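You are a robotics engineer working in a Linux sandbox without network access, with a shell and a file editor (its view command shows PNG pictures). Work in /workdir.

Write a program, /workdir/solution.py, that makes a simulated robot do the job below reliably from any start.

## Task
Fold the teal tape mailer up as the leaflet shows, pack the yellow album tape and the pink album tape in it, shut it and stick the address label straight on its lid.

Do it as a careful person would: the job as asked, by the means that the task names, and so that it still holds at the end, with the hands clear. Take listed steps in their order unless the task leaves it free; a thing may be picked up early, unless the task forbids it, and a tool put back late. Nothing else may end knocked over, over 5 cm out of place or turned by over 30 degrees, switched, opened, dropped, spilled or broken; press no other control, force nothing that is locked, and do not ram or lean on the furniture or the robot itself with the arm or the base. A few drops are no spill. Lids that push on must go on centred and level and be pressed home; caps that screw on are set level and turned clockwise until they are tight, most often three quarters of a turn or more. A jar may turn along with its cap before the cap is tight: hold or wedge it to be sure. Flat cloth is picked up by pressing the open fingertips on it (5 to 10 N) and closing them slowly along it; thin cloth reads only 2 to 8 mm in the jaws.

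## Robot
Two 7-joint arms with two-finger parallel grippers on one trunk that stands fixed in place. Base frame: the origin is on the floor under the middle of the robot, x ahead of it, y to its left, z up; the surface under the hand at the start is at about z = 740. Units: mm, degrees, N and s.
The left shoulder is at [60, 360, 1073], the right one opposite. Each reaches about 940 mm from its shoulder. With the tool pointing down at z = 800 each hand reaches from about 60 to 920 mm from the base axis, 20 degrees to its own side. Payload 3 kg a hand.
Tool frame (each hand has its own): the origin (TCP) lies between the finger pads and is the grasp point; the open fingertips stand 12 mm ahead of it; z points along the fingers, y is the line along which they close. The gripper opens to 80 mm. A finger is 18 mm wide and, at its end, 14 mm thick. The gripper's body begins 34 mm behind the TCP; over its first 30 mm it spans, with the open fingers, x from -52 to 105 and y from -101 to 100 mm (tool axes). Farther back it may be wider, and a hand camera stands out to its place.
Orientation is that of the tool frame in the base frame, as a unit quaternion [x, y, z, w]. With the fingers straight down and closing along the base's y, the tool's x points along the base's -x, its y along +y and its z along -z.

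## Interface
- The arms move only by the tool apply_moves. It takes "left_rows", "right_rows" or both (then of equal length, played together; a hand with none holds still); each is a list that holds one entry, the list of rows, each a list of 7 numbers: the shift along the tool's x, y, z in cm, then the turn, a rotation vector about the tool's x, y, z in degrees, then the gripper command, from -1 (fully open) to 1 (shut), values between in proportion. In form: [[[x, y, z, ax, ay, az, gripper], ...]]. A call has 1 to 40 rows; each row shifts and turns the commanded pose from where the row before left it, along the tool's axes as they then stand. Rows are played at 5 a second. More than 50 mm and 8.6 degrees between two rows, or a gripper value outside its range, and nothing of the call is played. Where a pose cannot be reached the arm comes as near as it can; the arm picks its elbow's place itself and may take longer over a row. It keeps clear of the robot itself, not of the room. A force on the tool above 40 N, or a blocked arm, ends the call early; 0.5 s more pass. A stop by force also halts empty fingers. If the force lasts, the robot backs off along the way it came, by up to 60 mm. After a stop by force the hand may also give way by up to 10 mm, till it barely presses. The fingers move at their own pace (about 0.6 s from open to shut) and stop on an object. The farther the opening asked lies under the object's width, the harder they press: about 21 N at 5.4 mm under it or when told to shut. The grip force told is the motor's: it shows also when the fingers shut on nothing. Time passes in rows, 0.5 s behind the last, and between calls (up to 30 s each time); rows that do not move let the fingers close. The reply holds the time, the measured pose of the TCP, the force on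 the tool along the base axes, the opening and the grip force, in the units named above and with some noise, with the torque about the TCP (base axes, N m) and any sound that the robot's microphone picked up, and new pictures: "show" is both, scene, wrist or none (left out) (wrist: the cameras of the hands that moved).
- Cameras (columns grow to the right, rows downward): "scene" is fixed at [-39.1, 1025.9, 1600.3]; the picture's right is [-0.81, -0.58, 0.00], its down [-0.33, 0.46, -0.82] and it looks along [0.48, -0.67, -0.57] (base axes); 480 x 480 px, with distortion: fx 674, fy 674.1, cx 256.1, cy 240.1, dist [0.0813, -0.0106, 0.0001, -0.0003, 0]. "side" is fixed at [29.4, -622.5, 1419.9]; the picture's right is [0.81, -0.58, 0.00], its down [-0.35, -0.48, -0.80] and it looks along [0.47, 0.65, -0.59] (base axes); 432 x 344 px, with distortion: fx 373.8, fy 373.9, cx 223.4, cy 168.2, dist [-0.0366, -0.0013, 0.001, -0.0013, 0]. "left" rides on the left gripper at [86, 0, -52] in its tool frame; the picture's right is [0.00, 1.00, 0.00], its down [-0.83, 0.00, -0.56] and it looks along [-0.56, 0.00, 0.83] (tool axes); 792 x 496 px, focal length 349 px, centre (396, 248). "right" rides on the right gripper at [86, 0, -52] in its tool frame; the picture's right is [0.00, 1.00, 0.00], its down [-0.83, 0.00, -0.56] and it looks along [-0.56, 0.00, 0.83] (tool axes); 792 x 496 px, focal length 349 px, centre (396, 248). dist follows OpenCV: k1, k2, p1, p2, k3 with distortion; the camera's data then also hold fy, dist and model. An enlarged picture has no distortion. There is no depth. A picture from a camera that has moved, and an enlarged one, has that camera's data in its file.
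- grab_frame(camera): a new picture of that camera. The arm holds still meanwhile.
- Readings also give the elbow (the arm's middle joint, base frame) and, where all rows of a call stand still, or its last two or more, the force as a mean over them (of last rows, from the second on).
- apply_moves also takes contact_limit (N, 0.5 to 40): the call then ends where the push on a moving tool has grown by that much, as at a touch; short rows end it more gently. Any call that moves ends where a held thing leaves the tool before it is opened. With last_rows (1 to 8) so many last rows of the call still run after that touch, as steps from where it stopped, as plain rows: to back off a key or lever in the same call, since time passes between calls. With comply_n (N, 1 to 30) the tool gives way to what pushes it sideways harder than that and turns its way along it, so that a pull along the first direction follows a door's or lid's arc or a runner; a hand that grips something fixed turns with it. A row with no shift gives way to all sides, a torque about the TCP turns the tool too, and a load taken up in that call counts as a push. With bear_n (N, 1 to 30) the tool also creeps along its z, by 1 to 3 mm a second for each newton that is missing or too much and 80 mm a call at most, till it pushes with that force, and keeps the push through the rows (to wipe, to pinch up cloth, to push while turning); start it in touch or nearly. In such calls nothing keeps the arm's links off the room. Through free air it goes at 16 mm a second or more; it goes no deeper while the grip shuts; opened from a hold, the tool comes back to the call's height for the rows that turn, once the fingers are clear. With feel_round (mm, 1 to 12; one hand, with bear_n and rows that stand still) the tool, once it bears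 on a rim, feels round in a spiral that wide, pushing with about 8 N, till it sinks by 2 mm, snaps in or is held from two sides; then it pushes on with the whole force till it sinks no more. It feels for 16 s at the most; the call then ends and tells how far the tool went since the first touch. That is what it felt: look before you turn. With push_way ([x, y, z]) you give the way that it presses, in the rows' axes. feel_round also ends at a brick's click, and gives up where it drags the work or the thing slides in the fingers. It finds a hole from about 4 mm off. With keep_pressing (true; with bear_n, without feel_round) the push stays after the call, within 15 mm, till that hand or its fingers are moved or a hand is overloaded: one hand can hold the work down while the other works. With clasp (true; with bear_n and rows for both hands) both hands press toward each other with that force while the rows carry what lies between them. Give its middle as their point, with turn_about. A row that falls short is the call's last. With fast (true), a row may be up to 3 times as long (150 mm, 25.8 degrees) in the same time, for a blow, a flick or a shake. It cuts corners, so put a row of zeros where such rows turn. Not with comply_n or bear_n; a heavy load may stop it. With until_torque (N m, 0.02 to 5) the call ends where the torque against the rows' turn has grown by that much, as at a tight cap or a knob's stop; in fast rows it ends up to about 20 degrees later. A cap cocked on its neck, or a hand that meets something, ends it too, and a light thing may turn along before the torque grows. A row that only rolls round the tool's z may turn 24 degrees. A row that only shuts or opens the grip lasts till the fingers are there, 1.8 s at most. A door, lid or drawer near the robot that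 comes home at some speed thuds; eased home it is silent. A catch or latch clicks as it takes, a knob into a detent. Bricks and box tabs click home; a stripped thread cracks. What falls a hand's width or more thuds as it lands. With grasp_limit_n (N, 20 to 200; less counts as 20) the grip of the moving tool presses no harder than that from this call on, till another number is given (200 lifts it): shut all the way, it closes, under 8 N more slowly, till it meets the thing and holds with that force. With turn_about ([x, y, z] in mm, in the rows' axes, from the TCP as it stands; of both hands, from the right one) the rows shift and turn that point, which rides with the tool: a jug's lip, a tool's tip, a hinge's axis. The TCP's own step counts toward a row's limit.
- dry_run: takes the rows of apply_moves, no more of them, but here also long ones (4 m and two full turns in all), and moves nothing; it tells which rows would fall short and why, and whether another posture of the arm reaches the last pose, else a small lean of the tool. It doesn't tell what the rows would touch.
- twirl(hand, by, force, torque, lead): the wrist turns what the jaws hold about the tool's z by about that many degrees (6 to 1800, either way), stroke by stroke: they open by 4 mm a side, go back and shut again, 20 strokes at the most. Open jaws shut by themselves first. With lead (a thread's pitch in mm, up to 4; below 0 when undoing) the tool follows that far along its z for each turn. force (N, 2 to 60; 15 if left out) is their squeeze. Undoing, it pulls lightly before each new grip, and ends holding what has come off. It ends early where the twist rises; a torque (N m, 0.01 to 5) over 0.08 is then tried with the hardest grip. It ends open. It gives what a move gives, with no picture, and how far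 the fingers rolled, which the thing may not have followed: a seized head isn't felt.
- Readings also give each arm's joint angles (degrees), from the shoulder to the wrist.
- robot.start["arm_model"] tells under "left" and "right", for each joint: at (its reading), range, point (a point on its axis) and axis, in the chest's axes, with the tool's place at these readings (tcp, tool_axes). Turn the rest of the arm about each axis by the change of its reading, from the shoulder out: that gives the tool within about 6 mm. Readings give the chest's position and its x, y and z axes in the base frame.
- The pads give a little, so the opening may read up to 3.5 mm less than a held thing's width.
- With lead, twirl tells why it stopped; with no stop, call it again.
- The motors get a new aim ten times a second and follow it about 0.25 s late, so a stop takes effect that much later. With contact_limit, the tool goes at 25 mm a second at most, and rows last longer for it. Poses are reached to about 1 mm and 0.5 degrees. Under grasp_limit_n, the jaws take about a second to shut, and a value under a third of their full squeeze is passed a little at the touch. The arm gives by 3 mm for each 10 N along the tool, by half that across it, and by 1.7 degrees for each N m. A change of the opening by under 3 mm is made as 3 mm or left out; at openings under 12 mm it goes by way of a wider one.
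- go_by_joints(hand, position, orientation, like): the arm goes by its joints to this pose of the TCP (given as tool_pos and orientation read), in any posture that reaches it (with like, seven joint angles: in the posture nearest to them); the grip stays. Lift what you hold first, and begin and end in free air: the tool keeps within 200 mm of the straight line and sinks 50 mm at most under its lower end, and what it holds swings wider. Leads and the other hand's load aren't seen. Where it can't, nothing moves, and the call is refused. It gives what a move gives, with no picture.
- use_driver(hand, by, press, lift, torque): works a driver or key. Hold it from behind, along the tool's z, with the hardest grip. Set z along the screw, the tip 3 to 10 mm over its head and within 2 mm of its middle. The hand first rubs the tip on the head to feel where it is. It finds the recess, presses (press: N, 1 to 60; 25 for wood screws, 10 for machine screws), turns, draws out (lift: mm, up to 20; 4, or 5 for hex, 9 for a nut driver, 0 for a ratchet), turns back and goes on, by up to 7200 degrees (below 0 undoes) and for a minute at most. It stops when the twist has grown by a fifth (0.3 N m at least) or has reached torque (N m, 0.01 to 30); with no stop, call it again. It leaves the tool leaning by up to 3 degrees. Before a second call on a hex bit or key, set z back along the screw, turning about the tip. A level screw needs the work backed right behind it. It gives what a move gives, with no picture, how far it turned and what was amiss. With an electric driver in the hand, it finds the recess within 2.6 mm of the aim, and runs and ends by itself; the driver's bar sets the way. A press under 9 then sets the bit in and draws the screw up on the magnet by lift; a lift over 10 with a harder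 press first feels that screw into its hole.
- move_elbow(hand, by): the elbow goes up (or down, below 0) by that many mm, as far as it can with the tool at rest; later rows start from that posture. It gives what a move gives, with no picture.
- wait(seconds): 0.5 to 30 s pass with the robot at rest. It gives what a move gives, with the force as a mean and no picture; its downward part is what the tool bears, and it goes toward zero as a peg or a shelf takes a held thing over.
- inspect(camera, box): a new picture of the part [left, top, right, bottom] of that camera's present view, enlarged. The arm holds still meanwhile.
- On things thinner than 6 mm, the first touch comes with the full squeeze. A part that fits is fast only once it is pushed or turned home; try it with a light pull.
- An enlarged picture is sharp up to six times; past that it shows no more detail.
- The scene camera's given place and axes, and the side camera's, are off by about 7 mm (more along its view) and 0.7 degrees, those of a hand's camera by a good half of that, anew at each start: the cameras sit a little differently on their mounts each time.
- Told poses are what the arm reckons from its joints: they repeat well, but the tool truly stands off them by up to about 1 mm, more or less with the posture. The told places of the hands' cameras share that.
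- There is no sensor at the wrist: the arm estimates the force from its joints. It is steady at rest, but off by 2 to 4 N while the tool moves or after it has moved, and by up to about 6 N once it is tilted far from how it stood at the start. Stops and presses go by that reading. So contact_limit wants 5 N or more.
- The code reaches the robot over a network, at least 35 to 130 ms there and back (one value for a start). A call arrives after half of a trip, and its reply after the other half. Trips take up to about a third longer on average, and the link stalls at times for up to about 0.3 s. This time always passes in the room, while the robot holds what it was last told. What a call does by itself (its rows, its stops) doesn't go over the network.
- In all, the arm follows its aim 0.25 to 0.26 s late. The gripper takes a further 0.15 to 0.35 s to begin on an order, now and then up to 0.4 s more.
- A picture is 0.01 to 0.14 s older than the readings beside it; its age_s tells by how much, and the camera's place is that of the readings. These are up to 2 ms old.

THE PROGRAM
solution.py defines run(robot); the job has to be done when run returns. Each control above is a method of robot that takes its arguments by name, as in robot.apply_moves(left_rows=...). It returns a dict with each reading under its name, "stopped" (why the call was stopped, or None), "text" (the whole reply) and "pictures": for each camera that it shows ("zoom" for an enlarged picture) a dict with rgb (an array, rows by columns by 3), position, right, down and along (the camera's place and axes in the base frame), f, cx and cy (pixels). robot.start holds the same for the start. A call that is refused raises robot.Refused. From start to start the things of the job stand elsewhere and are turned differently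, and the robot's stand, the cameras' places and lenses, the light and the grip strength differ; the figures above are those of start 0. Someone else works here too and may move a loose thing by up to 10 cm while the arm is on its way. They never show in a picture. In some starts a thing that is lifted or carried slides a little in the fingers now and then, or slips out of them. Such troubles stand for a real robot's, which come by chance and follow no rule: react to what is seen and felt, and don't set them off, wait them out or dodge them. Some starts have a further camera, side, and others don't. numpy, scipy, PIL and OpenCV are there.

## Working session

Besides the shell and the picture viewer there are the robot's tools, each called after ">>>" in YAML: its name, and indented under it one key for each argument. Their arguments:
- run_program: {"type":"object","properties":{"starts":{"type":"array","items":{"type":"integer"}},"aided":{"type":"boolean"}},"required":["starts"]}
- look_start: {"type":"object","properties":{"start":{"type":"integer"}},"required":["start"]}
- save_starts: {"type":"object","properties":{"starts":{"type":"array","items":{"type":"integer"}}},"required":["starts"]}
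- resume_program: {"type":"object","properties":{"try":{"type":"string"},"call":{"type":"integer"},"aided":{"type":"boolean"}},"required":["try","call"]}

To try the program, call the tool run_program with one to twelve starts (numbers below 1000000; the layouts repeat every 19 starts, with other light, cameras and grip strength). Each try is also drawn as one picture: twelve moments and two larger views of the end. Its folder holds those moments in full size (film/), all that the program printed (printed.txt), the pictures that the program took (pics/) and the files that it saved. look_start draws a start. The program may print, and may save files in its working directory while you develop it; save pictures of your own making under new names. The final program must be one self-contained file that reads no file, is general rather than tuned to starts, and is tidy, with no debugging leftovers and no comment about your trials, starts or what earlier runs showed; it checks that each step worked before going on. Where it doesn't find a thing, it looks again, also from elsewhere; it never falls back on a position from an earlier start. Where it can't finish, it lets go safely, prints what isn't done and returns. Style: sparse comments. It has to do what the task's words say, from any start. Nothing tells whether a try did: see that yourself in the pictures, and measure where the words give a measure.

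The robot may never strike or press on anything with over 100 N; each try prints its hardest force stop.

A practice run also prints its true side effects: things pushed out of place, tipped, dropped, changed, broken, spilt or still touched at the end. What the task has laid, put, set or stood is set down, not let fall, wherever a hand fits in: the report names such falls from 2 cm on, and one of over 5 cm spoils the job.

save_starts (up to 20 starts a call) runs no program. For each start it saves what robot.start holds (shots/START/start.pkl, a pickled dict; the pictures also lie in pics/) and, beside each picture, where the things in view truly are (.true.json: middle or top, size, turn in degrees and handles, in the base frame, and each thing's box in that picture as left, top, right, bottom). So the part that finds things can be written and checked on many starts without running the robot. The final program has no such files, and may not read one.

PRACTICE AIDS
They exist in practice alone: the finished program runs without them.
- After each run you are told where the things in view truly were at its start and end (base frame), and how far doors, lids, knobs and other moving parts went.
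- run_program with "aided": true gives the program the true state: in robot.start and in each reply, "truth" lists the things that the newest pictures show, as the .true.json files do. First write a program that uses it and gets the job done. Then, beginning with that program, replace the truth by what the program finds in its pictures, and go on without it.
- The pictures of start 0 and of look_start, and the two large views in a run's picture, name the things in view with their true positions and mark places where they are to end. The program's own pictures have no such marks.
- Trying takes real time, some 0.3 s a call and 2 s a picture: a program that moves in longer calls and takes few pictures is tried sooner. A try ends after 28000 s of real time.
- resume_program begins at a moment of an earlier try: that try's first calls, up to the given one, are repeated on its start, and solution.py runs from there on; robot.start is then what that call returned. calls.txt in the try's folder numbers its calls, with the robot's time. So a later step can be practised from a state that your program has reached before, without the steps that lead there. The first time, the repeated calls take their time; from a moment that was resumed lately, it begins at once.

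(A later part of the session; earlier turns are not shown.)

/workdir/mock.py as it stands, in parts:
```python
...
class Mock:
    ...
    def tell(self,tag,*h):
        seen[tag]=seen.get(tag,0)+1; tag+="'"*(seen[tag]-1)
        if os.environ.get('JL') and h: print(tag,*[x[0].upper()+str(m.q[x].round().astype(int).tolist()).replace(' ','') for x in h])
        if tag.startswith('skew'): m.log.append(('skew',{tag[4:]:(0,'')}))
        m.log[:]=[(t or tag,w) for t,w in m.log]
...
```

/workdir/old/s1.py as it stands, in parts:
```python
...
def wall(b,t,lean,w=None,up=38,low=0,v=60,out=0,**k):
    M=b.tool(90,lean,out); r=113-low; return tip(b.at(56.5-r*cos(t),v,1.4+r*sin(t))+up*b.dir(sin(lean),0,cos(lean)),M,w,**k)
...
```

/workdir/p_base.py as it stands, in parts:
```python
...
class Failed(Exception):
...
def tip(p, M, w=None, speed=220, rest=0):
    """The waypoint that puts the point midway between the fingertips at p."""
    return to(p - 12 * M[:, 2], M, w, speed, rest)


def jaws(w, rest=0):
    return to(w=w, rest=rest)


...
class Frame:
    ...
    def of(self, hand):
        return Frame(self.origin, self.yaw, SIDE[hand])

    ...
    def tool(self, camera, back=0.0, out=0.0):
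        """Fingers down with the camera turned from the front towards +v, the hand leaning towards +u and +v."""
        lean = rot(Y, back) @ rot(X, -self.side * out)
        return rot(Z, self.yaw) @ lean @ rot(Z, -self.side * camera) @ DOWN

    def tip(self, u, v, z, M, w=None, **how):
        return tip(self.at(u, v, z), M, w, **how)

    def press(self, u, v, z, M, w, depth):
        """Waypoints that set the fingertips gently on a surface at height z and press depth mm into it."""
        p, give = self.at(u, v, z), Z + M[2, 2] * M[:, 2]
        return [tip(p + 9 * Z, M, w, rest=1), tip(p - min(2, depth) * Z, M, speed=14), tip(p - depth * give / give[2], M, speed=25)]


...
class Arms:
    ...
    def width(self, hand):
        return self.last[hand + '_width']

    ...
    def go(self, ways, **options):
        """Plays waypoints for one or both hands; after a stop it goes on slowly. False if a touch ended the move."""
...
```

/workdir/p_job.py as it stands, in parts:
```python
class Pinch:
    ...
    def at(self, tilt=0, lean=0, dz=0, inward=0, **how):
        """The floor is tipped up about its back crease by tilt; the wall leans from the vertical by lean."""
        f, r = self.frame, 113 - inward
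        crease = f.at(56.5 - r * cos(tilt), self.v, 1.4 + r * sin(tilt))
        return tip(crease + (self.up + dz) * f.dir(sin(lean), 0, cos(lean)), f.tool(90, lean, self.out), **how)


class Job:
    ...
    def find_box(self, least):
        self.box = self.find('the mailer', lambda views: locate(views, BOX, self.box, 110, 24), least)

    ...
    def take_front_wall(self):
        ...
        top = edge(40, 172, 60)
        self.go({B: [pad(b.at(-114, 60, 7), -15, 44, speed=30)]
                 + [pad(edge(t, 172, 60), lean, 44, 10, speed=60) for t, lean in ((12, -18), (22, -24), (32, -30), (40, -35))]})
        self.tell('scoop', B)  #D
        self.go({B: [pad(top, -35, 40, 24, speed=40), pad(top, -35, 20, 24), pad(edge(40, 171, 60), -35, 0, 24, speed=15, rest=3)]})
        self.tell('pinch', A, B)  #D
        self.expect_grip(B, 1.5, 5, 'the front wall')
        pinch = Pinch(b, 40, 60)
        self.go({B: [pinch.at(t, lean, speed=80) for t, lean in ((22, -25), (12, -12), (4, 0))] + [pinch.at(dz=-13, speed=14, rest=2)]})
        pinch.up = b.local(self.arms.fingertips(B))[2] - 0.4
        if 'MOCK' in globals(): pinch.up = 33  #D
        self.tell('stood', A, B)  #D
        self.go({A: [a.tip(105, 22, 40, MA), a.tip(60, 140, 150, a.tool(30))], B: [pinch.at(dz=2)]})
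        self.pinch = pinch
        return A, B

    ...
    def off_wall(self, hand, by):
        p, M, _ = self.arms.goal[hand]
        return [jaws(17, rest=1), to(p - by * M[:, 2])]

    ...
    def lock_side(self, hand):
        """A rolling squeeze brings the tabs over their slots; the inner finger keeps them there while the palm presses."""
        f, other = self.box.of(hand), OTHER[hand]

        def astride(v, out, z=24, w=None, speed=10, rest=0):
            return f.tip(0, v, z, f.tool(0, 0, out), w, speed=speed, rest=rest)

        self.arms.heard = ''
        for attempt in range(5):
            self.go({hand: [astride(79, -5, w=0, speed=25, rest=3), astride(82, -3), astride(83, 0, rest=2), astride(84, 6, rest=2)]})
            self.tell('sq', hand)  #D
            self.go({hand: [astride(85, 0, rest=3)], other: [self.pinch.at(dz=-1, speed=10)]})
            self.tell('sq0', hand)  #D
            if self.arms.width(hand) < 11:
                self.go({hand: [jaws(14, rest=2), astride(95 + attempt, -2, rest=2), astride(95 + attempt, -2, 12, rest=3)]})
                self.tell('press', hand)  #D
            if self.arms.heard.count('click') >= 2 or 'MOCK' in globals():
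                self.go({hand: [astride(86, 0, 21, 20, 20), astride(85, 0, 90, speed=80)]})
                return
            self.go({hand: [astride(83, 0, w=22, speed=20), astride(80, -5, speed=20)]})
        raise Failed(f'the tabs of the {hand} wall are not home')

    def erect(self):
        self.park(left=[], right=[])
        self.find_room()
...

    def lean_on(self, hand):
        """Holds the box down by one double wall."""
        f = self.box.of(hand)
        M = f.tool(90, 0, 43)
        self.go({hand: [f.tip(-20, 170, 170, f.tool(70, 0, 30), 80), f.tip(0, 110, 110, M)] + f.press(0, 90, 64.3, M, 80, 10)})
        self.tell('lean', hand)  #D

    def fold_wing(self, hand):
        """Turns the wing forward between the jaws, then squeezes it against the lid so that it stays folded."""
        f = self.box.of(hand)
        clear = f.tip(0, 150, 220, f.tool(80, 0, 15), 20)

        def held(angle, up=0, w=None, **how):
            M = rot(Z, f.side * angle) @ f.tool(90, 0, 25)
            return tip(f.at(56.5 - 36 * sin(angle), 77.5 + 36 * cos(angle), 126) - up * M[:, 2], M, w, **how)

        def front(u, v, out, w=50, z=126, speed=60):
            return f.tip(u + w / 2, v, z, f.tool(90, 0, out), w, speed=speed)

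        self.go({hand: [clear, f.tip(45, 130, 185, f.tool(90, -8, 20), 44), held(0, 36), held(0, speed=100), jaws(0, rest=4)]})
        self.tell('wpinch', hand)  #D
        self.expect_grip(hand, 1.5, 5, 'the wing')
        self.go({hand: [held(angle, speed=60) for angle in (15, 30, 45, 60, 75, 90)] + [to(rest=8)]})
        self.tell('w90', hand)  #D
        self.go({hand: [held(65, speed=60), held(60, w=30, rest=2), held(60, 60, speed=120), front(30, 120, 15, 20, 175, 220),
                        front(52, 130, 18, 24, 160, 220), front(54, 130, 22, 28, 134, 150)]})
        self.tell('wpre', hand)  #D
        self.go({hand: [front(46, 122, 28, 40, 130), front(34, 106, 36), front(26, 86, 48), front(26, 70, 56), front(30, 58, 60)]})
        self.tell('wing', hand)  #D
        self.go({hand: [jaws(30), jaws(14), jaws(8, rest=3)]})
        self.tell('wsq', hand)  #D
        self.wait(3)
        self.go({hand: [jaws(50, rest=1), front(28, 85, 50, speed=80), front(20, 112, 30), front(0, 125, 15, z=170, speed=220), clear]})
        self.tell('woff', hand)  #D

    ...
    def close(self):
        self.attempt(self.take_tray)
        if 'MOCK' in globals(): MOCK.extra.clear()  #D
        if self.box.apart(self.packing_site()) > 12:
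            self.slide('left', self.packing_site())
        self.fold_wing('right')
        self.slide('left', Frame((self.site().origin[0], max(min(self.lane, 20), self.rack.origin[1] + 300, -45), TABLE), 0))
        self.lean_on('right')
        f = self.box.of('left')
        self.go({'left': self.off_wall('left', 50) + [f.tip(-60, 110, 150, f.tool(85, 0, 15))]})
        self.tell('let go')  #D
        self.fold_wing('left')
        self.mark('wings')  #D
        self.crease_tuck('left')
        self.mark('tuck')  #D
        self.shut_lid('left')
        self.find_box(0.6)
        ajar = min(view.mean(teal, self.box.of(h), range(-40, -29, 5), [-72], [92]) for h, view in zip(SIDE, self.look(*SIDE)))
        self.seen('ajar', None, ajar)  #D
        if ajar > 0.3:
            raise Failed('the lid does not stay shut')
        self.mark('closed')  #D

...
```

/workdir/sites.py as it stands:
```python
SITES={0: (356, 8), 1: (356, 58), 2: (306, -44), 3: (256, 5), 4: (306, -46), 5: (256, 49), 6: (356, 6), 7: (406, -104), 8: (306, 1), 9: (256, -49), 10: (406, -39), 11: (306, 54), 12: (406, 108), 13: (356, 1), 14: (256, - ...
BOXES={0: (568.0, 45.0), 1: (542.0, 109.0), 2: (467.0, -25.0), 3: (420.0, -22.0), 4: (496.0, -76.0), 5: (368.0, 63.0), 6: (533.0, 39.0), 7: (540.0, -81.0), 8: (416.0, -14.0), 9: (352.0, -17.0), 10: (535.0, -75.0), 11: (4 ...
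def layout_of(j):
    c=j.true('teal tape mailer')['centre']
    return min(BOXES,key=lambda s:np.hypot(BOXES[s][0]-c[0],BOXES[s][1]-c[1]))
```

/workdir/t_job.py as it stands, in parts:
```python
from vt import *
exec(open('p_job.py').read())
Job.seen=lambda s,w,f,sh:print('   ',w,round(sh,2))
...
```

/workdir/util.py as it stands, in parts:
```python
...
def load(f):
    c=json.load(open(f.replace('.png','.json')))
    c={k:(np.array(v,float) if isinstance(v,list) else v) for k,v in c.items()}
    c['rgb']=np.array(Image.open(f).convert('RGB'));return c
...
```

```bash
cd /workdir; python3 - <<'E'
s=open('p_job.py').read()
old=s[s.index("        self.arms.heard = ''\n        for attempt in range(5):"):s.index("        raise Failed(f'the tabs of the {hand} wall")]
new='''        self.arms.heard = ''
        for _ in range(3):
            self.go({hand: [astride(79, -5, w=0, speed=25, rest=3), astride(82, -3), astride(83, 0, rest=2), astride(84, 6, rest=2)]})
            self.tell('sq', hand)  #D
            self.go({hand: [astride(85, 0, rest=3)], other: [self.pinch.at(dz=-1, speed=10)]})
            self.tell('sq0', hand)  #D
            if self.arms.width(hand) < 11:
                self.go({hand: [jaws(14, rest=2), astride(95, -2, rest=2)]})
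                for z in (12, 9, 6.5, 4.5):
                    self.go({hand: [astride(95, -2, z, rest=3)]})
                    self.tell('press', hand)  #D
                    if 'MOCK' in globals(): self.arms.heard = 'click click'  #D
                    if self.arms.heard.count('click') >= 2:
                        self.go({hand: [astride(86, 0, 21, 20, 20), astride(85, 0, 90, speed=80)]})
                        return
            self.go({hand: [astride(83, 0, w=22, speed=20), astride(80, -5, speed=20)]})
'''
s=s.replace(old,new); open('p_job.py','w').write(s)
E
sed -n '/ck packed/,$p' runs/083_start66/trace.txt | cut -c1-220; grep -B2 -A2 "  !" runs/083_start72/trace.txt | cut -c1-220
```

```text
[ck packed #125]
  > the mailer 0.51 (415,-1,0) err(-0.5,2.4,0.1)
take #129 t307 L(-57,56,45.6) F(-1,2,-0) w2.9 box(-0,-2,2) y-0 t0 lid=-4 liw=95 lwt=84 riw=100 ~P(-16,2,28)y94t0 ~Y(13,1,11)y88t0
wpinch #130 t313 R(57,-113,125.8) F(0,-0,2) w2.9 box(-0,-2,2) y-0 t0 liw=95 lwt=84 rwt=80 ~P(-15,2,29)y94t0 ~Y(13,1,12)y88t0
w90 #131 t317 R(22,-78,126.5) F(0,-3,0) w2.9 box(-0,-1,2) y-0 t0 lid=-2 liw=95 lwt=84 riw=100 rlw=90 rwt=80 ~P(-16,3,29)y94t0 ~Y(13,1,12)y88t0
wpre #132 t322 R(68,-130,134.1) F(-0,-1,1) w27.8 box(-0,-2,2) y-0 t0 lid=-3 liw=95 lwt=84 rlw=48 rwt=80 ~P(-16,2,29)y94t0 ~Y(13,-0,12)y88t0
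wing #133 t325 R(54,-58,125.7) F(-2,-1,4) w50.0 box(1,-1,2) y1 t0 lid=-7 liw=95 lwt=84 rlw=126 rwt=80 ~P(-15,3,29)y95t0 ~Y(14,1,12)y89t0
wsq #134 t328 R(55,-58,126.1) F(-1,-2,4) w9.0 box(-0,-1,2) y-0 t0 liw=95 lwt=84 rlw=167 rwt=80 ~P(-15,2,29)y94t0 ~Y(13,1,12)y88t0
woff #136 t335 R(-0,-150,219.4) F(-0,0,1) w20.3 box(-0,-2,2) y-0 t0 lid=-4 liw=95 lwt=84 rlw=96 ~P(-16,2,29)y94t0 ~Y(13,-0,12)y88t0
slid #137 t337 L(-57,56,45.8) F(-0,2,-1) w2.9 box(0,-2,2) y0 t0 lid=-4 liw=95 lwt=84 rlw=96 ~P(-16,2,29)y94t0 ~Y(13,0,12)y88t0
lean #138 t340 R(0,-89,64.9) F(0,-10,32) w79.7 box(0,-2,1) y0 t0 liw=95 lwt=84 riw=100 rlw=96 rwt=80 ~P(-16,2,28)y94t0 ~Y(13,0,11)y88t0
let go #139 t343 box(0,-2,1) y0 t0 lid=-4 lwt=84 riw=100 rlw=96 rwt=80 ~P(-16,2,28)y94t0 ~Y(13,0,11)y88t0
wpinch #140 t348 L(56,113,126.0) F(-1,3,0) w2.9 box(0,-2,1) y0 t0 lwt=84 riw=100 rlw=96 rwt=80 ~P(-16,2,28)y94t0 ~Y(13,0,11)y88t0
w90 #141 t352 L(20,76,127.2) F(-2,-4,0) w2.9 box(0,-2,1) y0 t0 lid=-2 liw=95 llw=89 lwt=84 riw=100 rlw=96 rwt=80 ~P(-16,2,28)y94t0 ~Y(13,1,11)y88t0
wpre #142 t357 L(68,129,134.0) F(-0,2,-2) w27.8 box(0,-2,1) y0 t0 lid=-3 llw=47 lwt=84 riw=100 rlw=96 rwt=80 ~P(-16,2,28)y94t0 ~Y(13,1,11)y88t0
wing #143 t359 L(55,58,125.4) F(-1,6,0) w50.2 box(0,-2,1) y0 t0 lid=-7 llw=124 lwt=84 riw=100 rlw=96 rwt=80 ~P(-16,2,28)y94t0 ~Y(13,1,11)y88t0
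  ! 144 stopped in row 5 (left hand): the held thing left the tool; the commanded pose is now the 
  ! 145 stopped in row 4 (right hand): the force on the tool passed its limit at 40 N (the reading
wsq #145 t363 L(55,59,125.8) F(0,6,-1) w8.6 box(0,-1,2) y1 t0 lid=-2 llw=166 lwt=84 riw=100 rlw=96 rwt=79 ~P(-16,3,29)y94t0 ~Y(12,2,12)y88t0
woff #147 t370 L(-1,150,219.4) F(-1,1,-0) w20.2 box(0,-1,1) y1 t0 lid=-4 llw=96 riw=100 rlw=96 rwt=79 ~P(-16,3,28)y94t0 ~Y(12,1,11)y88t0
[ck wings #147]
tuck #148 t376 L(56,29,189.8) F(-0,-1,-1) w2.9 box(0,0,1) y1 t0 llw=96 riw=100 rlw=96 rwt=79 ~P(-16,3,28)y94t0 ~Y(12,2,11)y88t0
bent #149 t382 L(51,29,186.2) F(-0,-0,-1) w80.0 box(2,1,1) y0 t0 lid=-3 llw=96 riw=100 rlw=96 rwt=79 tuck=27 ~P(-14,5,28)y94t0 ~Y(14,3,11)y88t0
palm #150 t386 L(18,30,131.2) F(-0,-2,3) w80.0 box(2,1,1) y0 t0 llw=96 lwt=84 riw=100 rlw=96 rwt=79 tuck=85 ~P(-14,4,28)y94t0 ~Y(14,3,11)y88t0
creased #152 t390 L(17,31,243.9) F(-0,-1,-1) w80.0 box(2,1,1) y0 t0 lid=-3 llw=96 riw=100 rlw=96 rwt=79 tuck=46 ~P(-15,5,28)y94t0 ~Y(14,3,11)y88t0
[ck tuck #152]
c48 #153 t395 L(-25,28,114.1) F(-2,-1,2) w80.0 box(12,4,1) y4 t0 lid=51 llw=96 lwt=84 riw=100 rlw=96 rwt=79 tuck=83 ~P(-5,7,28)y97t0 ~Y(23,7,11)y91t0
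c68 #154 t397 L(-34,28,84.0) F(-2,-1,-0) w79.9 box(22,6,1) y5 t0 lid=70 llw=96 lwt=84 riw=100 rlw=96 rwt=79 tuck=69 ~P(4,8,28)y97t0 ~Y(31,8,11)y92t0
shut #155 t400 L(-51,28,66.8) F(-4,5,27) w79.9 box(22,6,1) y5 t0 lid=88 llw=96 riw=100 rlw=96 rwt=79 tuck=20 ~P(4,8,28)y97t0 ~Y(30,8,11)y92t0
closed #160 t412 box(21,6,1) y5 t0 lid=53 liw=95 llw=96 lwt=84 rlw=96 rwt=79 tuck=36 ~P(4,8,28)y97t0 ~Y(30,8,11)y92t0
  > the mailer 0.47 (436,-33,5) err(-2.0,2.0,0.3)
  > the mailer 0.47 (436,-34,5) err(-1.7,1.6,0.3)
  > the mailer 0.46 (436,-32,6) err(-2.0,2.8,0.7)
fail #174 t422 L(-22,235,325.0) F(1,0,-2) w80.0 R(-22,-235,325.2) F(0,-2,2) w79.7 box(21,6,1) y5 t0 lid=53 liw=95 llw=96 lwt=84 rlw=96 rwt=79 tuck=36 ~P(4,8,28)y97t0 ~Y(30,8,11)y92t0
scoop #25 t46 R(-52,-60,115.1) F(-2,0,-2) w44.5 box(12,-1,40) y0 t37 bw=34 fw=5 lid=4
pinch #26 t48 L(101,22,7.9) F(0,3,25) w80.0 R(-57,-59,90.1) F(7,2,1) w2.8 box(9,-1,36) y0 t32 bw=27 fw=21 lid=5
  ! 27 stopped in row 15 (right hand): the force on the tool passed its limit at 40 N (the readin
  ! 28 stopped in row 2 (right hand): the force on the tool passed its limit at 40 N (the reading
stood #28 t52 L(100,21,7.9) F(0,-0,2) w80.0 R(-58,-60,32.4) F(-1,1,2) w2.8 box(-1,-1,2) y0 t0 fw=89
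slid #30 t56 R(-56,-60,33.5) F(-0,1,1) w2.8 box(1,-1,2) y0 t1 bw=6 fw=88
```

```bash
cd /workdir; grep -h "^lean #" runs/07[5-9]*/trace.txt runs/08*/trace.txt | cut -c1-70; grep "  !" runs/07[5-9]*/trace.txt runs/08*/trace.txt | cut -c1-170
```

```text
lean #101 t349 R(-0,-90,61.8) F(-5,-8,31) w79.6 box(1,0,1) y0 t0 fw=89
lean #97 t326 R(1,-88,61.9) F(-6,-5,24) w79.4 box(1,2,1) y0 t0 llw=98 
lean #96 t332 R(-0,-88,61.7) F(-3,-9,32) w80.2 box(0,1,1) y0 t0 lid=2 
lean #108 t360 R(1,-87,59.9) F(-3,-6,17) w80.0 box(-1,5,1) y0 t0 lid=1
lean #141 t374 R(-1,-89,61.8) F(-3,-7,21) w80.0 box(0,1,1) y0 t0 lid=-
lean #128 t327 R(-1,-88,64.2) F(-2,-9,30) w80.2 box(-1,-1,2) y0 t0 liw
lean #131 t332 R(-0,-89,63.9) F(2,-9,31) w79.9 box(0,-2,1) y0 t0 liw=9
lean #127 t311 R(-1,-89,64.4) F(-3,-8,26) w79.6 box(0,-1,1) y0 t0 liw=
lean #132 t332 R(-1,-89,62.7) F(-2,-9,20) w79.5 box(0,0,1) y0 t0 lwt=8
lean #139 t334 R(-0,-89,63.4) F(1,-6,24) w80.0 box(1,-1,1) y0 t0 liw=9
lean #142 t342 R(-1,-89,62.0) F(-5,-9,23) w79.8 box(0,1,2) y0 t0 liw=9
lean #139 t333 R(-0,-89,62.9) F(1,-8,25) w80.0 box(-1,0,1) y0 t0 riw=9
lean #139 t336 R(-1,-89,61.9) F(-1,-10,22) w80.1 box(0,1,1) y0 t0 liw=
lean #138 t340 R(0,-89,64.9) F(0,-10,32) w79.7 box(0,-2,1) y0 t0 liw=9
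runs/075_start0/trace.txt:  ! 12 stopped in row 12 (right hand): the force on the tool changed by as much as was asked; the
runs/075_start0/trace.txt:  ! 62 left hand short row 9 (row 9: joint 3 at its end (1 is at the shoulder); short by 8.0 mm and 1.0 degrees)
runs/075_start15/trace.txt:  ! 12 stopped in row 9 (right hand): the force on the tool changed by as much as was asked; the 
runs/075_start5/trace.txt:  ! 12 stopped in row 12 (right hand): the force on the tool changed by as much as was asked; the
runs/075_start7/trace.txt:  ! 12 stopped in row 12 (left hand): the force on the tool changed by as much as was asked; the 
runs/075_start7/trace.txt:  ! 59 right hand short row 7 (row 7: joint 1, 3 at its end (1 is at the shoulder); short by 6.0 mm and 1.0 degrees)
runs/078_start0/trace.txt:  ! 12 stopped in row 12 (right hand): the force on the tool changed by as much as was asked; the
runs/078_start0/trace.txt:  ! 112 stopped in row 17 (left hand): the force on the tool passed its limit at 40 N (the reading
runs/078_start0/trace.txt:  ! 113 stopped in row 7 (left hand): the force on the tool passed its limit at 45 N (the readings
runs/078_start14/trace.txt:  ! 12 stopped in row 12 (right hand): the force on the tool changed by as much as was asked; the
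runs/078_start14/trace.txt:  ! 75 right hand short row 8 (row 8: joint 5, 6 at its end (1 is at the shoulder); short by 18.0 mm and 4.0 degrees)
runs/078_start16/trace.txt:  ! 12 stopped in row 12 (right hand): the force on the tool changed by as much as was asked; the
runs/078_start16/trace.txt:  ! 102 left hand short row 8 (row 8: the arm would meet the robot's body; short by 7.0 mm and 7.0 degrees)
runs/078_start7/trace.txt:  ! 12 stopped in row 12 (left hand): the force on the tool changed by as much as was asked; the 
runs/078_start7/trace.txt:  ! 110 stopped in row 5 (left hand): the force on the tool passed its limit at 55 N (the readings
runs/078_start7/trace.txt:  ! 111 stopped in row 6 (left hand): the force on the tool passed its limit at 50 N (the readings
runs/080_start14/trace.txt:  ! 23 stopped in row 4 (right hand): the force on the tool changed by as much as was asked; the 
runs/080_start14/trace.txt:  ! 41 stopped in row 5 (right hand): the force on the tool passed its limit at 43 N (the reading
runs/080_start14/trace.txt:  ! 104 stopped in row 7 (right hand): the force on the tool passed its limit at 48 N (the reading
runs/080_start14/trace.txt:  ! 105 stopped in row 5 (right hand): the force on the tool passed its limit at 46 N (the reading
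runs/080_start16/trace.txt:  ! 23 stopped in row 10 (right hand): the force on the tool changed by as much as was asked; the
runs/080_start16/trace.txt:  ! 117 left hand short row 7 (row 7: joint 7 at its end (1 is at the shoulder); short by 6.0 mm and 1.0 degrees)
runs/080_start3/trace.txt:  ! 23 stopped in row 12 (right hand): the force on the tool changed by as much as was asked; the
runs/080_start3/trace.txt:  ! 117 stopped in row 11 (left hand): the force on the tool passed its limit at 55 N (the reading
runs/080_start3/trace.txt:  ! 118 stopped in row 5 (left hand): the force on the tool passed its limit at 52 N (the readings
runs/080_start7/trace.txt:  ! 23 stopped in row 12 (left hand): the force on the tool changed by as much as was asked; the 
runs/081_start41/trace.txt:  ! 161 left hand short row 12 (row 12: joint 5, 6 at its end (1 is at the shoulder); short by 13.0 mm and 0.0 degrees)
runs/081_start62/trace.txt:  ! 74 stopped in row 3 (left hand): the force on the tool passed its limit at 40 N (the readings
runs/082_start53/trace.txt:  ! 134 right hand short row 16 (row 16: joint 3, 6 at its end (1 is at the shoulder); short by 5.0 mm and 8.0 degrees)
runs/082_start53/trace.txt:  ! 135 right hand short row 4 (row 4: joint 3, 6 at its end (1 is at the shoulder); short by 8.0 mm and 0.0 degrees)
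runs/083_start58/trace.txt:  ! 99 stopped in row 12 (right hand): the held thing left the tool; the commanded pose is now th
runs/083_start58/trace.txt:  ! 103 stopped in row 3 (right hand): the force on the tool changed by as much as was asked; the 
runs/083_start66/trace.txt:  ! 144 stopped in row 5 (left hand): the held thing left the tool; the commanded pose is now the 
runs/083_start66/trace.txt:  ! 145 stopped in row 4 (right hand): the force on the tool passed its limit at 40 N (the reading
runs/083_start67/trace.txt:  ! 60 stopped in row 15 (right hand): the force on the tool passed its limit at 40 N (the readin
runs/083_start68/trace.txt:  ! 51 stopped in row 14 (left hand): the force on the tool passed its limit at 48 N (the reading
runs/083_start68/trace.txt:  ! 52 stopped in row 9 (right hand): the force on the tool passed its limit at 43 N (the reading
runs/083_start68/trace.txt:  ! 53 stopped in row 13 (left hand): the force on the tool passed its limit at 51 N (the reading
runs/083_start68/trace.txt:  ! 54 stopped in row 7 (left hand): the force on the tool passed its limit at 42 N (the readings
runs/083_start72/trace.txt:  ! 27 stopped in row 15 (right hand): the force on the tool passed its limit at 40 N (the readin
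runs/083_start72/trace.txt:  ! 28 stopped in row 2 (right hand): the force on the tool passed its limit at 40 N (the reading
```

```bash
cd /workdir; python3 - <<'E'
import pickle
L=pickle.load(open('runs/083_start66/log.pkl','rb'))
for k,kw,o in L:
    if o.get('stopped'): print(k,o['text'][:1500]); print(kw); print('---')
E
head -14 runs/083_start72/trace.txt | cut -c1-200; grep -h "^stood\|^pinch" runs/08[23]*/trace.txt | cut -c1-150
```

```text
apply_moves clock: 361.9
left_tool_pos: [472.5, 27.9, 871.6]
left_orientation: [0.612, 0.613, -0.352, 0.355]
left_force: [0.0, 6.4, -0.4]
left_mean force: [-0.52, 5.25, 0.84]
left_moment: [0.15, -0.2, -0.14]
left_width: 8.6
left_grip_force: 1.4
left_joint angles: [-56.9, 86.4, 65.5, 137.2, -75.4, 12.8, -33.8]
left_elbow: [296.1, 584.9, 1058.9]
right_tool_pos: [417.2, -137.6, 814.3]
right_orientation: [-0.655, 0.656, 0.266, 0.263]
right_force: [0.3, -1.0, 6.5]
right_mean force: [0.48, -7.91, 32.14]
right_moment: [-0.38, 0.6, -0.2]
right_width: 79.7
right_grip_force: 0.0
right_joint angles: [-69.4, 70.6, 59.0, 149.5, -80.2, 16.2, -33.4]
right_elbow: [236.1, -627.0, 1137.9]
left joints allow a turn about the tool's z of: [180.0, -270.0]
chest position: [-0.3, -0.0, 1073.0]
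chest axes: [[1.0, 0.0, 0.0001], [0.0, 1.0, -0.0001], [-0.0001, 0.0001, 1.0]]
stopped in row 5 (left hand): the held thing left the tool; the commanded pose is now the measured one
{'left_rows': [[[0.0, 0.0, 0.0, 0.0, 0.0, 0.0, 0.25], [0.0, 0.0, 0.0, 0.0, 0.0, 0.0, 0.65], [0.0, 0.0, 0.0, 0.0, 0.0, 0.0, 0.8], [0.0, 0.0, 0.0, 0.0, 0.0, 0.0, 0.8], [0.0, 0.0, 0.0, 0.0, 0.0, 0.0, 0.8], [0.0, 0.0, 0.0, 0.0, 0.0, 0.0, 0.8]]]}
---
apply_moves clock: 363.3
left_tool_pos: [472.2, 28.4, 871.8]
left_orientation: [0.612, 0.613, -0.353, 0.355]
left_force: [0.1, 5.8, -0.9]
left_moment: [0.15, -0.13, -0.14]
left_width: 8.6
left_grip_force: 1.2
left_joint angles: [-56.6, 85.5, 65.3, 137.4, -74.3, 12.0, -34.5]
left_elbow: [296.9, 584.0, 1063.8]
right_tool_pos: [417.0, -136.6, 815.0]
right_orientation: [-0.655, 0.657, 0.266, 0.261]
right_force: [-0.5, -1.1, 8.0]
right_moment: [-0.36, 0.61, -0.08]
right_width: 79.7
right_grip_force: 0.0
right_joint angles: [-69.0, 70.3, 59.1, 149.5, -79.6, 16.0, -33.3]
right_elbow: [238.1, -626.1, 1139.9]
left joints allow a turn about the tool's z of: [180.0, -270.0]
right joints allow a turn about the tool's z of: [270.0, -170.0]
chest position: [-0.4, -0.1, 1073.0]
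chest axes: [[1.0, 0.0, 0.0003], [0.0, 1.0, 0.0], [-0.0003, 0.0, 1.0]]
stops so far: 1, the hardest at 40 N
stopped in row 4 (right hand): the force on the tool passed its limit at 40 N (the readings are from after the stop); the commanded pose is now the measured one
{'left_rows': [[[-0.060078040493595095, -0.05005064254322924, 0.02372985316785874, 0.2510022112859559, -0.017827323612237, -0.05136381892935582, 0.8], [0.0, 0.0, 0.0, 5.040565373974539e-17, 3.1193675315999144e-16, 1.2971737842822387e-17, 0.8], [0.0, 0.0, 0.0, 0.0, 0.0, 0.0, 0.8], [0.0, 0.0, 0.0, 0.0, 0.0, 0.0, 0.8], [0.0, 0.0, 0.0, 0.0, 0.0, 0.0, 0.8]]], 'right_rows': [[[0.21969273140310636, 0.004980725477811095, 0.30790766700791755, 0.06551549599832784, 0.3163381333676135, -0.05484739308738805, -1.0], [0.21798436897133314, 0.005542981856560896, 0.3091098922651955, 0.06551549599832784, 0.3163381333676165, -0.05484739308738806, -1.0], [0.2162688586300717, 0.006104968379769886, 0.31030202288710507, 0.06551549599832786, 0.31633813336761585, -0.054847393087388036, -1.0], [0.0, 0.0, 0.0, -6.971320805990075e-17, 6.974668793296879e-16, 3.6118889285614385e-17, -1.0], [0.0, 0.0, 0.0, 0.0, 0.0, 0.0, -1.0]]]}
---
  > the mat 0.57 (208,532,0)
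  > the flat mailer 0.98 (387,-56,-7) err(0.9,0.9,-0.2)
  > close flat mailer 0.94 (387,-56,-7) err(1.1,1.3,-0.1)
  > final flat mailer 0.98 (387,-56,-7) err(0.9,0.9,-0.1)
hold #20 t30 L(100,22,7.4) F(-1,3,21) w80.0 box(-1,-1,2) y0 t0
push #21 t33 R(-130,-25,-0.2) F(-10,-1,-1) w0.0 box(1,-1,2) y0 t0
shove #22 t36 R(-107,-25,81.7) F(-7,-3,1) w0.0 box(7,-1,27) y0 t26 bw=26 fw=8
hop #24 t42 R(-108,-60,13.1) F(-1,-0,0) w44.2 box(1,-1,7) y0 t5 bw=5
scoop #25 t46 R(-52,-60,115.1) F(-2,0,-2) w44.5 box(12,-1,40) y0 t37 bw=34 fw=5 lid=4
pinch #26 t48 L(101,22,7.9) F(0,3,25) w80.0 R(-57,-59,90.1) F(7,2,1) w2.8 box(9,-1,36) y0 t32 bw=27 fw=21 lid=5
  ! 27 stopped in row 15 (right hand): the force on the tool passed its limit at 40 N (the readin
  ! 28 stopped in row 2 (right hand): the force on the tool passed its limit at 40 N (the reading
stood #28 t52 L(100,21,7.9) F(0,-0,2) w80.0 R(-58,-60,32.4) F(-1,1,2) w2.8 box(-1,-1,2) y0 t0 fw=89
slid #30 t56 R(-56,-60,33.5) F(-0,1,1) w2.8 box(1,-1,2) y0 t1 bw=6 fw=88
pinch #26 t48 L(100,21,8.0) F(2,2,21) w80.0 R(-58,-60,89.9) F(7,0,1) w3.0 box(9,-2,35) y0 t32 bw=29 fw=20 lid=4
stood #27 t52 L(100,20,7.4) F(1,1,19) w80.0 R(-57,-60,32.7) F(-2,-3,9) w2.8 box(-0,-2,1) y-1 t0 fw=90
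pinch #26 t50 L(101,22,8.3) F(-1,1,20) w79.8 R(-57,-60,89.7) F(5,2,1) w3.0 box(10,-0,34) y0 t33 bw=31 fw=20 lid=2
stood #27 t53 L(100,21,7.8) F(-1,1,19) w79.8 R(-57,-60,33.0) F(-1,-2,11) w2.8 box(1,0,1) y0 t0 fw=89
pinch #26 t48 L(101,21,8.1) F(-1,2,24) w80.0 R(-58,-60,89.5) F(8,3,3) w3.0 box(10,-0,35) y-0 t33 bw=30 fw=19 lid=3
stood #27 t52 L(100,21,7.6) F(-0,1,23) w80.0 R(-56,-60,32.8) F(-2,-1,14) w2.9 box(0,-1,1) y-0 t0 fw=90
pinch #26 t51 L(101,21,8.0) F(1,3,20) w79.9 R(-58,-59,91.1) F(8,4,1) w3.0 box(8,1,38) y0 t32 bw=26 fw=20 lid=6
stood #27 t55 L(100,21,7.1) F(1,3,18) w79.9 R(-57,-60,30.3) F(-4,-0,7) w3.0 box(-2,1,1) y0 t0 fw=90
pinch #26 t46 L(101,22,7.7) F(-0,2,16) w79.9 R(-58,-60,89.7) F(7,2,-0) w3.3 box(10,1,36) y0 t32 bw=29 fw=19 lid=4
stood #27 t50 L(100,22,7.2) F(-2,1,15) w79.9 R(-57,-60,32.9) F(-1,-4,10) w3.0 box(-0,1,1) y0 t0 fw=90
pinch #26 t47 L(101,22,8.1) F(0,-1,17) w80.1 R(-57,-60,89.7) F(6,2,-1) w3.1 box(11,-1,34) y-0 t32 bw=30 fw=19 lid=2
stood #27 t51 L(100,22,7.7) F(1,-1,16) w80.1 R(-56,-60,34.1) F(-3,-1,11) w2.6 box(2,-1,1) y-0 t0 fw=88
pinch #26 t47 L(102,21,7.7) F(1,1,18) w80.0 R(-57,-60,89.8) F(6,3,-1) w3.0 box(10,-1,35) y-0 t32 bw=28 fw=21 lid=4
stood #27 t51 L(101,21,7.1) F(-0,1,17) w80.0 R(-56,-60,32.8) F(-3,1,10) w2.8 box(1,-1,1) y-0 t0 fw=90
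pinch #26 t48 L(101,21,8.2) F(1,1,20) w79.9 R(-57,-60,89.8) F(9,5,2) w3.1 box(9,-1,37) y0 t32 bw=27 fw=20 lid=5
stood #27 t51 L(100,20,7.3) F(1,1,17) w79.9 R(-57,-60,31.0) F(-5,-5,9) w2.9 box(-0,-1,1) y0 t0 fw=90
pinch #26 t46 L(102,22,7.6) F(-2,-1,21) w80.1 R(-57,-60,89.5) F(5,3,1) w3.1 box(10,0,35) y0 t32 bw=29 fw=20 lid=4
stood #27 t50 L(101,22,7.1) F(-2,-1,19) w80.1 R(-56,-60,33.1) F(0,-4,11) w2.8 box(1,-0,1) y0 t0 fw=88
pinch #26 t46 R(101,-22,8.1) F(1,-1,21) w79.7 L(-57,60,90.5) F(7,-3,0) w2.8 box(9,0,36) y-0 t33 bw=29 fw=20 lid=3
stood #27 t50 R(101,-22,7.4) F(1,-0,19) w79.7 L(-57,61,32.3) F(-3,3,9) w2.8 box(-1,1,1) y-0 t0 fw=90
pinch #26 t48 L(101,22,7.7) F(2,5,21) w80.1 R(-58,-60,90.1) F(8,-0,-1) w3.1 box(9,-0,36) y0 t32 bw=29 fw=20 lid=4
stood #27 t52 L(100,21,7.3) F(1,4,20) w80.1 R(-57,-60,32.2) F(-4,-5,11) w2.8 box(-1,-1,1) y0 t0 fw=90
pinch #26 t51 L(101,22,7.7) F(2,1,20) w79.9 R(-58,-60,90.5) F(6,2,0) w3.1 box(10,-2,34) y0 t33 bw=31 fw=19 lid=2
stood #27 t55 L(101,22,7.4) F(2,1,20) w79.9 R(-57,-59,34.5) F(1,-5,19) w2.9 box(1,-2,1) y0 t0 fw=89
pinch #26 t51 L(100,21,8.1) F(-3,2,16) w80.0 R(-58,-60,89.5) F(6,1,-1) w2.9 box(8,-2,36) y0 t32 bw=28 fw=21 lid=4
stood #27 t54 L(99,20,7.4) F(-2,-1,14) w80.0 R(-57,-60,32.7) F(-5,-4,12) w2.9 box(-1,-3,1) y0 t0 fw=91
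pinch #26 t52 R(101,-24,6.7) F(-0,-3,17) w79.9 L(-61,60,90.2) F(-0,1,-1) w0.0 box(-1,-0,2) y0 t0
pinch #48 t106 R(101,-22,7.6) F(2,-1,17) w79.9 L(-58,60,90.3) F(5,-2,-1) w3.0 box(8,1,37) y0 t32 bw=26 fw=21 lid=6
stood #49 t110 R(100,-22,6.9) F(-0,0,15) w79.9 L(-58,60,31.1) F(-3,3,6) w2.6 box(-2,1,1) y0 t0 fw=90
pinch #26 t48 L(101,22,7.9) F(0,3,25) w80.0 R(-57,-59,90.1) F(7,2,1) w2.8 box(9,-1,36) y0 t32 bw=27 fw=21 lid=5
stood #28 t52 L(100,21,7.9) F(0,-0,2) w80.0 R(-58,-60,32.4) F(-1,1,2) w2.8 box(-1,-1,2) y0 t0 fw=89
pinch #26 t46 L(101,22,7.9) F(-1,3,22) w79.8 R(-58,-60,89.8) F(7,-2,0) w2.9 box(9,-0,35) y-0 t32 bw=28 fw=21 lid=4
stood #27 t50 L(100,21,7.2) F(-3,1,19) w79.8 R(-58,-60,32.5) F(-3,-5,13) w2.8 box(-1,-1,1) y-0 t0 fw=90
```

```bash
cd /workdir; python3 - <<'E'
s=open('p_job.py').read()
s=s.replace("""        self.go({B: [pinch.at(t, lean, speed=80) for t, lean in ((22, -25), (12, -12), (4, 0))] + [pinch.at(dz=-13, speed=14, rest=2)]})
""","""        self.go({B: [pinch.at(t, lean, speed=80) for t, lean in ((22, -25), (12, -12), (4, 0))]})
        self.go({B: [pinch.at(dz=-13, speed=14, rest=2)]}, contact_limit=22)
""")
old=s[s.index("    def lean_on(self, hand):"):s.index("    def fold_wing(self, hand):")]
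new='''    def lean_on(self, hand):
        """Holds the box down by one double wall. Returns the waypoint that does so."""
        f = self.box.of(hand)
        M = f.tool(90, 0, 43)
        way = [f.tip(-20, 170, 170, f.tool(70, 0, 30), 80), f.tip(0, 110, 110, M)] + f.press(0, 90, 64.3, M, 80, 8)
        self.go({hand: way})
        self.tell('lean', hand)  #D
        return way[-1]

'''
s=s.replace(old,new)
old=s[s.index("        self.lean_on('right')\n"):s.index("        self.find_box(0.6)\n        ajar")]
new='''        hold = self.lean_on('right')
        f = self.box.of('left')
        self.go({'left': self.off_wall('left', 50) + [f.tip(-60, 110, 150, f.tool(85, 0, 15))]})
        self.tell('let go')  #D
        for step in (self.fold_wing, self.crease_tuck, self.shut_lid):
            self.go({'right': [hold]})
            self.mark(step.__name__)  #D
            step('left')
'''
s=s.replace(old,new)
open('p_job.py','w').write(s)
E
cat vt.py; grep -h "tapes" runs/083_start{57,59,61,63,72,64,58,65,66}/trace.txt | head -60
```

```text
import json,glob,pickle,time,sys,os
from PIL import Image
exec(open('p_base.py').read()+open('p_eyes.py').read())
from sites import SITES
def pic(f):
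    c=json.load(open(f[:-4]+'.json')); c['rgb']=np.array(Image.open(f).convert('RGB')); return c
class D:
    def __init__(s,d):
        s.d=d; s.start=int(d.split('start')[1]); s.mounts={h:np.zeros(6) for h in SIDE}
        s.files=[f for f in sorted(glob.glob(d+'/*.png')) if not os.path.basename(f).startswith('000')]
        s.snaps=pickle.load(open(d+'/snaps.pkl','rb')) if os.path.exists(d+'/snaps.pkl') else None
        if not s.snaps: s.snaps=None
        s.known=s.snaps[3]['known'] if s.snaps else pickle.load(open(d+'/known.pkl','rb'))
        if os.path.exists(d+'/mounts.pkl'): s.mounts=pickle.load(open(d+'/mounts.pkl','rb'))
    def view(s,i,w=80):
        f=s.files[i]; return View(pic(f),s.mounts['left' if 'left' in f else 'right'],w)
    def true(s,name,i=None,add=90):
        t=(s.known if i is None else s.snaps[i]['known'])[name]; return Frame((*t['centre'][:2],740),t['yaw']+add)
def diff(f,g,mod=360):
    d=g.local(f.origin); return f"({d[0]:5.1f},{d[1]:5.1f},{(f.yaw-g.yaw+mod/2)%mod-mod/2:5.1f})"
def draw(view,shape,origin,axes,col=(255,0,0),im=None,k=1):
    if im is None: im=cv2.resize(view.rgb.astype(np.uint8),None,fx=k,fy=k,interpolation=cv2.INTER_CUBIC)
    P,_=shape.outline((view.eye()-origin)@axes,4)
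    for u,v in (view.pixels(origin+P@axes.T)+.5)*k-.5:
        if abs(u)<1e4 and abs(v)<1e4: cv2.circle(im,(int(round(u)),int(round(v))),1,col,-1)
    return im
def sheet(ims,cols,out='v/a.png',w=None):
    if w: ims=[cv2.resize(i,(w,i.shape[0]*w//i.shape[1]),interpolation=cv2.INTER_AREA) for i in ims]
    ims=ims+[0*ims[0]]*(-len(ims)%cols)
    Image.fromarray(np.concatenate([np.concatenate(ims[i:i+cols],1) for i in range(0,len(ims),cols)])).save(out)
  > the holder with the tapes 0.99 (491,-375,44) err(1.3,-0.2,-0.4)
  > close tapes 0.64 (468,-373,44) err(16.0,-17.4,0.4)
again: the tapes have been moved #96 t242 L(-43,196,325.3) F(-2,-1,-0) w79.9 R(51,-406,149.7) F(0,0,-1) w44.9 box(-0,0,1) y-0 t0 lwt=86
  > the holder with the tapes 0.97 (491,-375,44) err(1.3,-0.0,-0.2)
  > close tapes 0.58 (477,-365,44) err(4.3,-17.4,-0.1)
again: the tapes have been moved #104 t255 L(-43,195,325.2) F(-2,0,0) w79.9 R(50,-406,149.9) F(-0,-0,-0) w44.9 box(-0,0,1) y-0 t0 lwt=86
  > the holder with the tapes 0.99 (491,-375,44) err(1.3,0.0,-0.4)
  > close tapes 0.64 (471,-371,44) err(12.4,-17.2,-0.3)
again: the tapes have been moved #112 t267 L(-43,196,325.3) F(-1,1,-0) w79.9 R(50,-407,150.1) F(-2,0,0) w44.9 box(-0,0,1) y-0 t0 lwt=86
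  > the holder with the tapes 1.00 (491,-412,100) err(0.7,-1.1,0.4)
  > close tapes 0.46 (508,-412,100) err(-1.7,-17.3,0.1)
again: the tapes have been moved #96 t242 L(-44,196,325.0) F(-1,3,-1) w79.8 R(34,-408,149.8) F(-0,2,0) w45.0 box(-1,-2,1) y-0 t0
  > the holder with the tapes 1.00 (492,-412,100) err(0.7,-1.1,0.5)
  > close tapes 0.46 (509,-419,100) err(-8.7,-17.4,0.1)
again: the tapes have been moved #104 t255 L(-44,196,324.9) F(-1,-0,-1) w79.8 R(35,-407,150.1) F(-2,2,0) w45.0 box(-1,-2,1) y-0 t0
  > the holder with the tapes 1.00 (491,-412,100) err(0.7,-1.1,0.4)
  > close tapes 0.50 (508,-411,100) err(-0.7,-17.5,0.1)
again: the tapes have been moved #112 t269 L(-44,196,325.0) F(-0,-0,1) w79.8 R(35,-408,149.8) F(-0,2,0) w45.0 box(-1,-2,1) y-0 t0
  > the holder with the tapes 0.97 (461,-380,-8) err(-2.4,-0.8,0.0)
  > close tapes 0.65 (457,-363,-8) err(4.0,-17.0,0.1)
again: the tapes have been moved #96 t242 L(-45,194,324.8) F(1,1,0) w79.9 R(20,-371,150.2) F(0,0,1) w44.9 box(-2,-1,1) y-0 t0 lwt=83
  > the holder with the tapes 0.96 (462,-379,-8) err(-2.4,-1.1,-0.0)
  > close tapes 0.65 (457,-363,-8) err(4.0,-17.1,0.2)
again: the tapes have been moved #104 t253 L(-45,194,324.8) F(1,0,2) w79.9 R(20,-370,150.0) F(1,0,2) w44.9 box(-2,-1,1) y-0 t0 lwt=83
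  > the holder with the tapes 0.97 (462,-379,-8) err(-2.4,-1.0,-0.1)
  > close tapes 0.57 (456,-362,-8) err(5.8,-17.2,0.2)
again: the tapes have been moved #112 t265 L(-45,194,324.8) F(1,0,2) w79.9 R(20,-371,149.8) F(-0,-1,-1) w44.9 box(-2,-1,1) y-0 t0 lwt=83
  > the holder with the tapes 0.96 (579,-307,-20) err(1.3,-0.7,-0.2)
  > close tapes 0.57 (583,-290,-20) err(3.3,-18.3,-0.3)
again: the tapes have been moved #96 t242 L(-44,195,325.2) F(-1,0,1) w79.4 R(104,-347,149.4) F(-1,2,-1) w44.8 box(0,-0,1) y-0 t0 lwt=85 rlw=6 rwt=80
  > the holder with the tapes 0.97 (579,-307,-20) err(1.3,-0.8,0.0)
  > close tapes 0.71 (576,-289,-20) err(10.0,-17.2,0.0)
again: the tapes have been moved #104 t257 L(-44,195,325.2) F(-1,-1,1) w79.4 R(104,-346,149.7) F(-1,0,0) w44.8 box(0,-0,1) y-0 t0 lwt=85 rlw=6 rwt=80
  > the holder with the tapes 0.97 (579,-308,-20) err(1.3,-0.6,-0.3)
  > close tapes 0.61 (583,-290,-20) err(3.7,-18.5,-0.2)
again: the tapes have been moved #112 t269 L(-44,195,325.1) F(-2,-2,1) w79.4 R(104,-348,149.3) F(-3,0,-0) w44.8 box(0,-0,1) y-0 t0 lwt=85 rlw=6 rwt=80
  > the holder with the tapes 0.85 (394,-470,135) err(-1.7,-0.6,-0.1)
  > close tapes 0.45 (412,-465,134) err(-10.5,-17.5,-0.7)
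again: the tapes have been moved #102 t266 L(31,146,324.6) F(-0,0,2) w80.0 R(8,-474,150.4) F(0,1,-0) w45.0 box(-1,-1,1) y-0 t0
  > the holder with the tapes 0.86 (394,-470,135) err(-1.7,-0.8,-0.1)
  > close tapes 0.44 (409,-462,134) err(-6.5,-17.5,-0.8)
again: the tapes have been moved #110 t282 L(32,147,324.6) F(-1,-1,0) w80.0 R(8,-474,149.8) F(0,2,-1) w45.0 box(-1,-1,1) y-0 t0
  > the holder with the tapes 0.86 (394,-470,135) err(-1.7,-0.7,-0.1)
  > close tapes 0.45 (407,-460,134) err(-4.3,-17.4,-0.6)
again: the tapes have been moved #118 t298 L(31,147,324.6) F(0,3,0) w80.0 R(8,-474,150.3) F(-0,2,0) w45.0 box(-1,-1,1) y-0 t0
  > the holder with the tapes 0.96 (584,-423,-13) err(-0.6,0.8,-0.4)
  > close tapes 0.58 (579,-405,-13) err(8.4,-15.2,-0.1)
again: the tapes have been moved #95 t241 L(-79,179,325.6) F(0,-1,-1) w79.9 R(97,-378,149.7) F(-1,2,-2) w44.8 box(-1,1,1) y0 t0 llw=6 lwt=80
  > the holder with the tapes 0.97 (584,-423,-14) err(-0.6,0.9,-0.6)
  > close tapes 0.62 (597,-409,-13) err(-9.6,-15.2,-0.3)
again: the tapes have been moved #103 t253 L(-79,179,325.6) F(0,-1,-1) w79.9 R(98,-378,149.5) F(-1,1,0) w44.8 box(-1,1,1) y0 t0 llw=6 lwt=80
  > the holder with the tapes 0.96 (584,-423,-13) err(-0.6,0.9,-0.3)
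  > close tapes 0.57 (579,-405,-13) err(9.1,-15.2,-0.1)
again: the tapes have been moved #111 t265 L(-79,179,325.6) F(0,-0,-0) w79.9 R(97,-378,149.7) F(-1,2,-0) w44.8 box(-1,1,1) y0 t0 llw=6 lwt=80
  > the holder with the tapes 1.00 (529,-315,-42) err(-1.8,-1.3,0.2)
  > close tapes 0.80 (530,-314,-42) err(-1.8,0.5,0.3)
  > the holder with the tapes 0.99 (473,-370,-36) err(-0.8,0.5,-0.3)
  > close tapes 0.99 (473,-371,-36) err(-0.8,1.0,-0.4)
  > the holder with the tapes 0.96 (473,-370,-36)
  > close tapes 0.88 (473,-371,-37)
```

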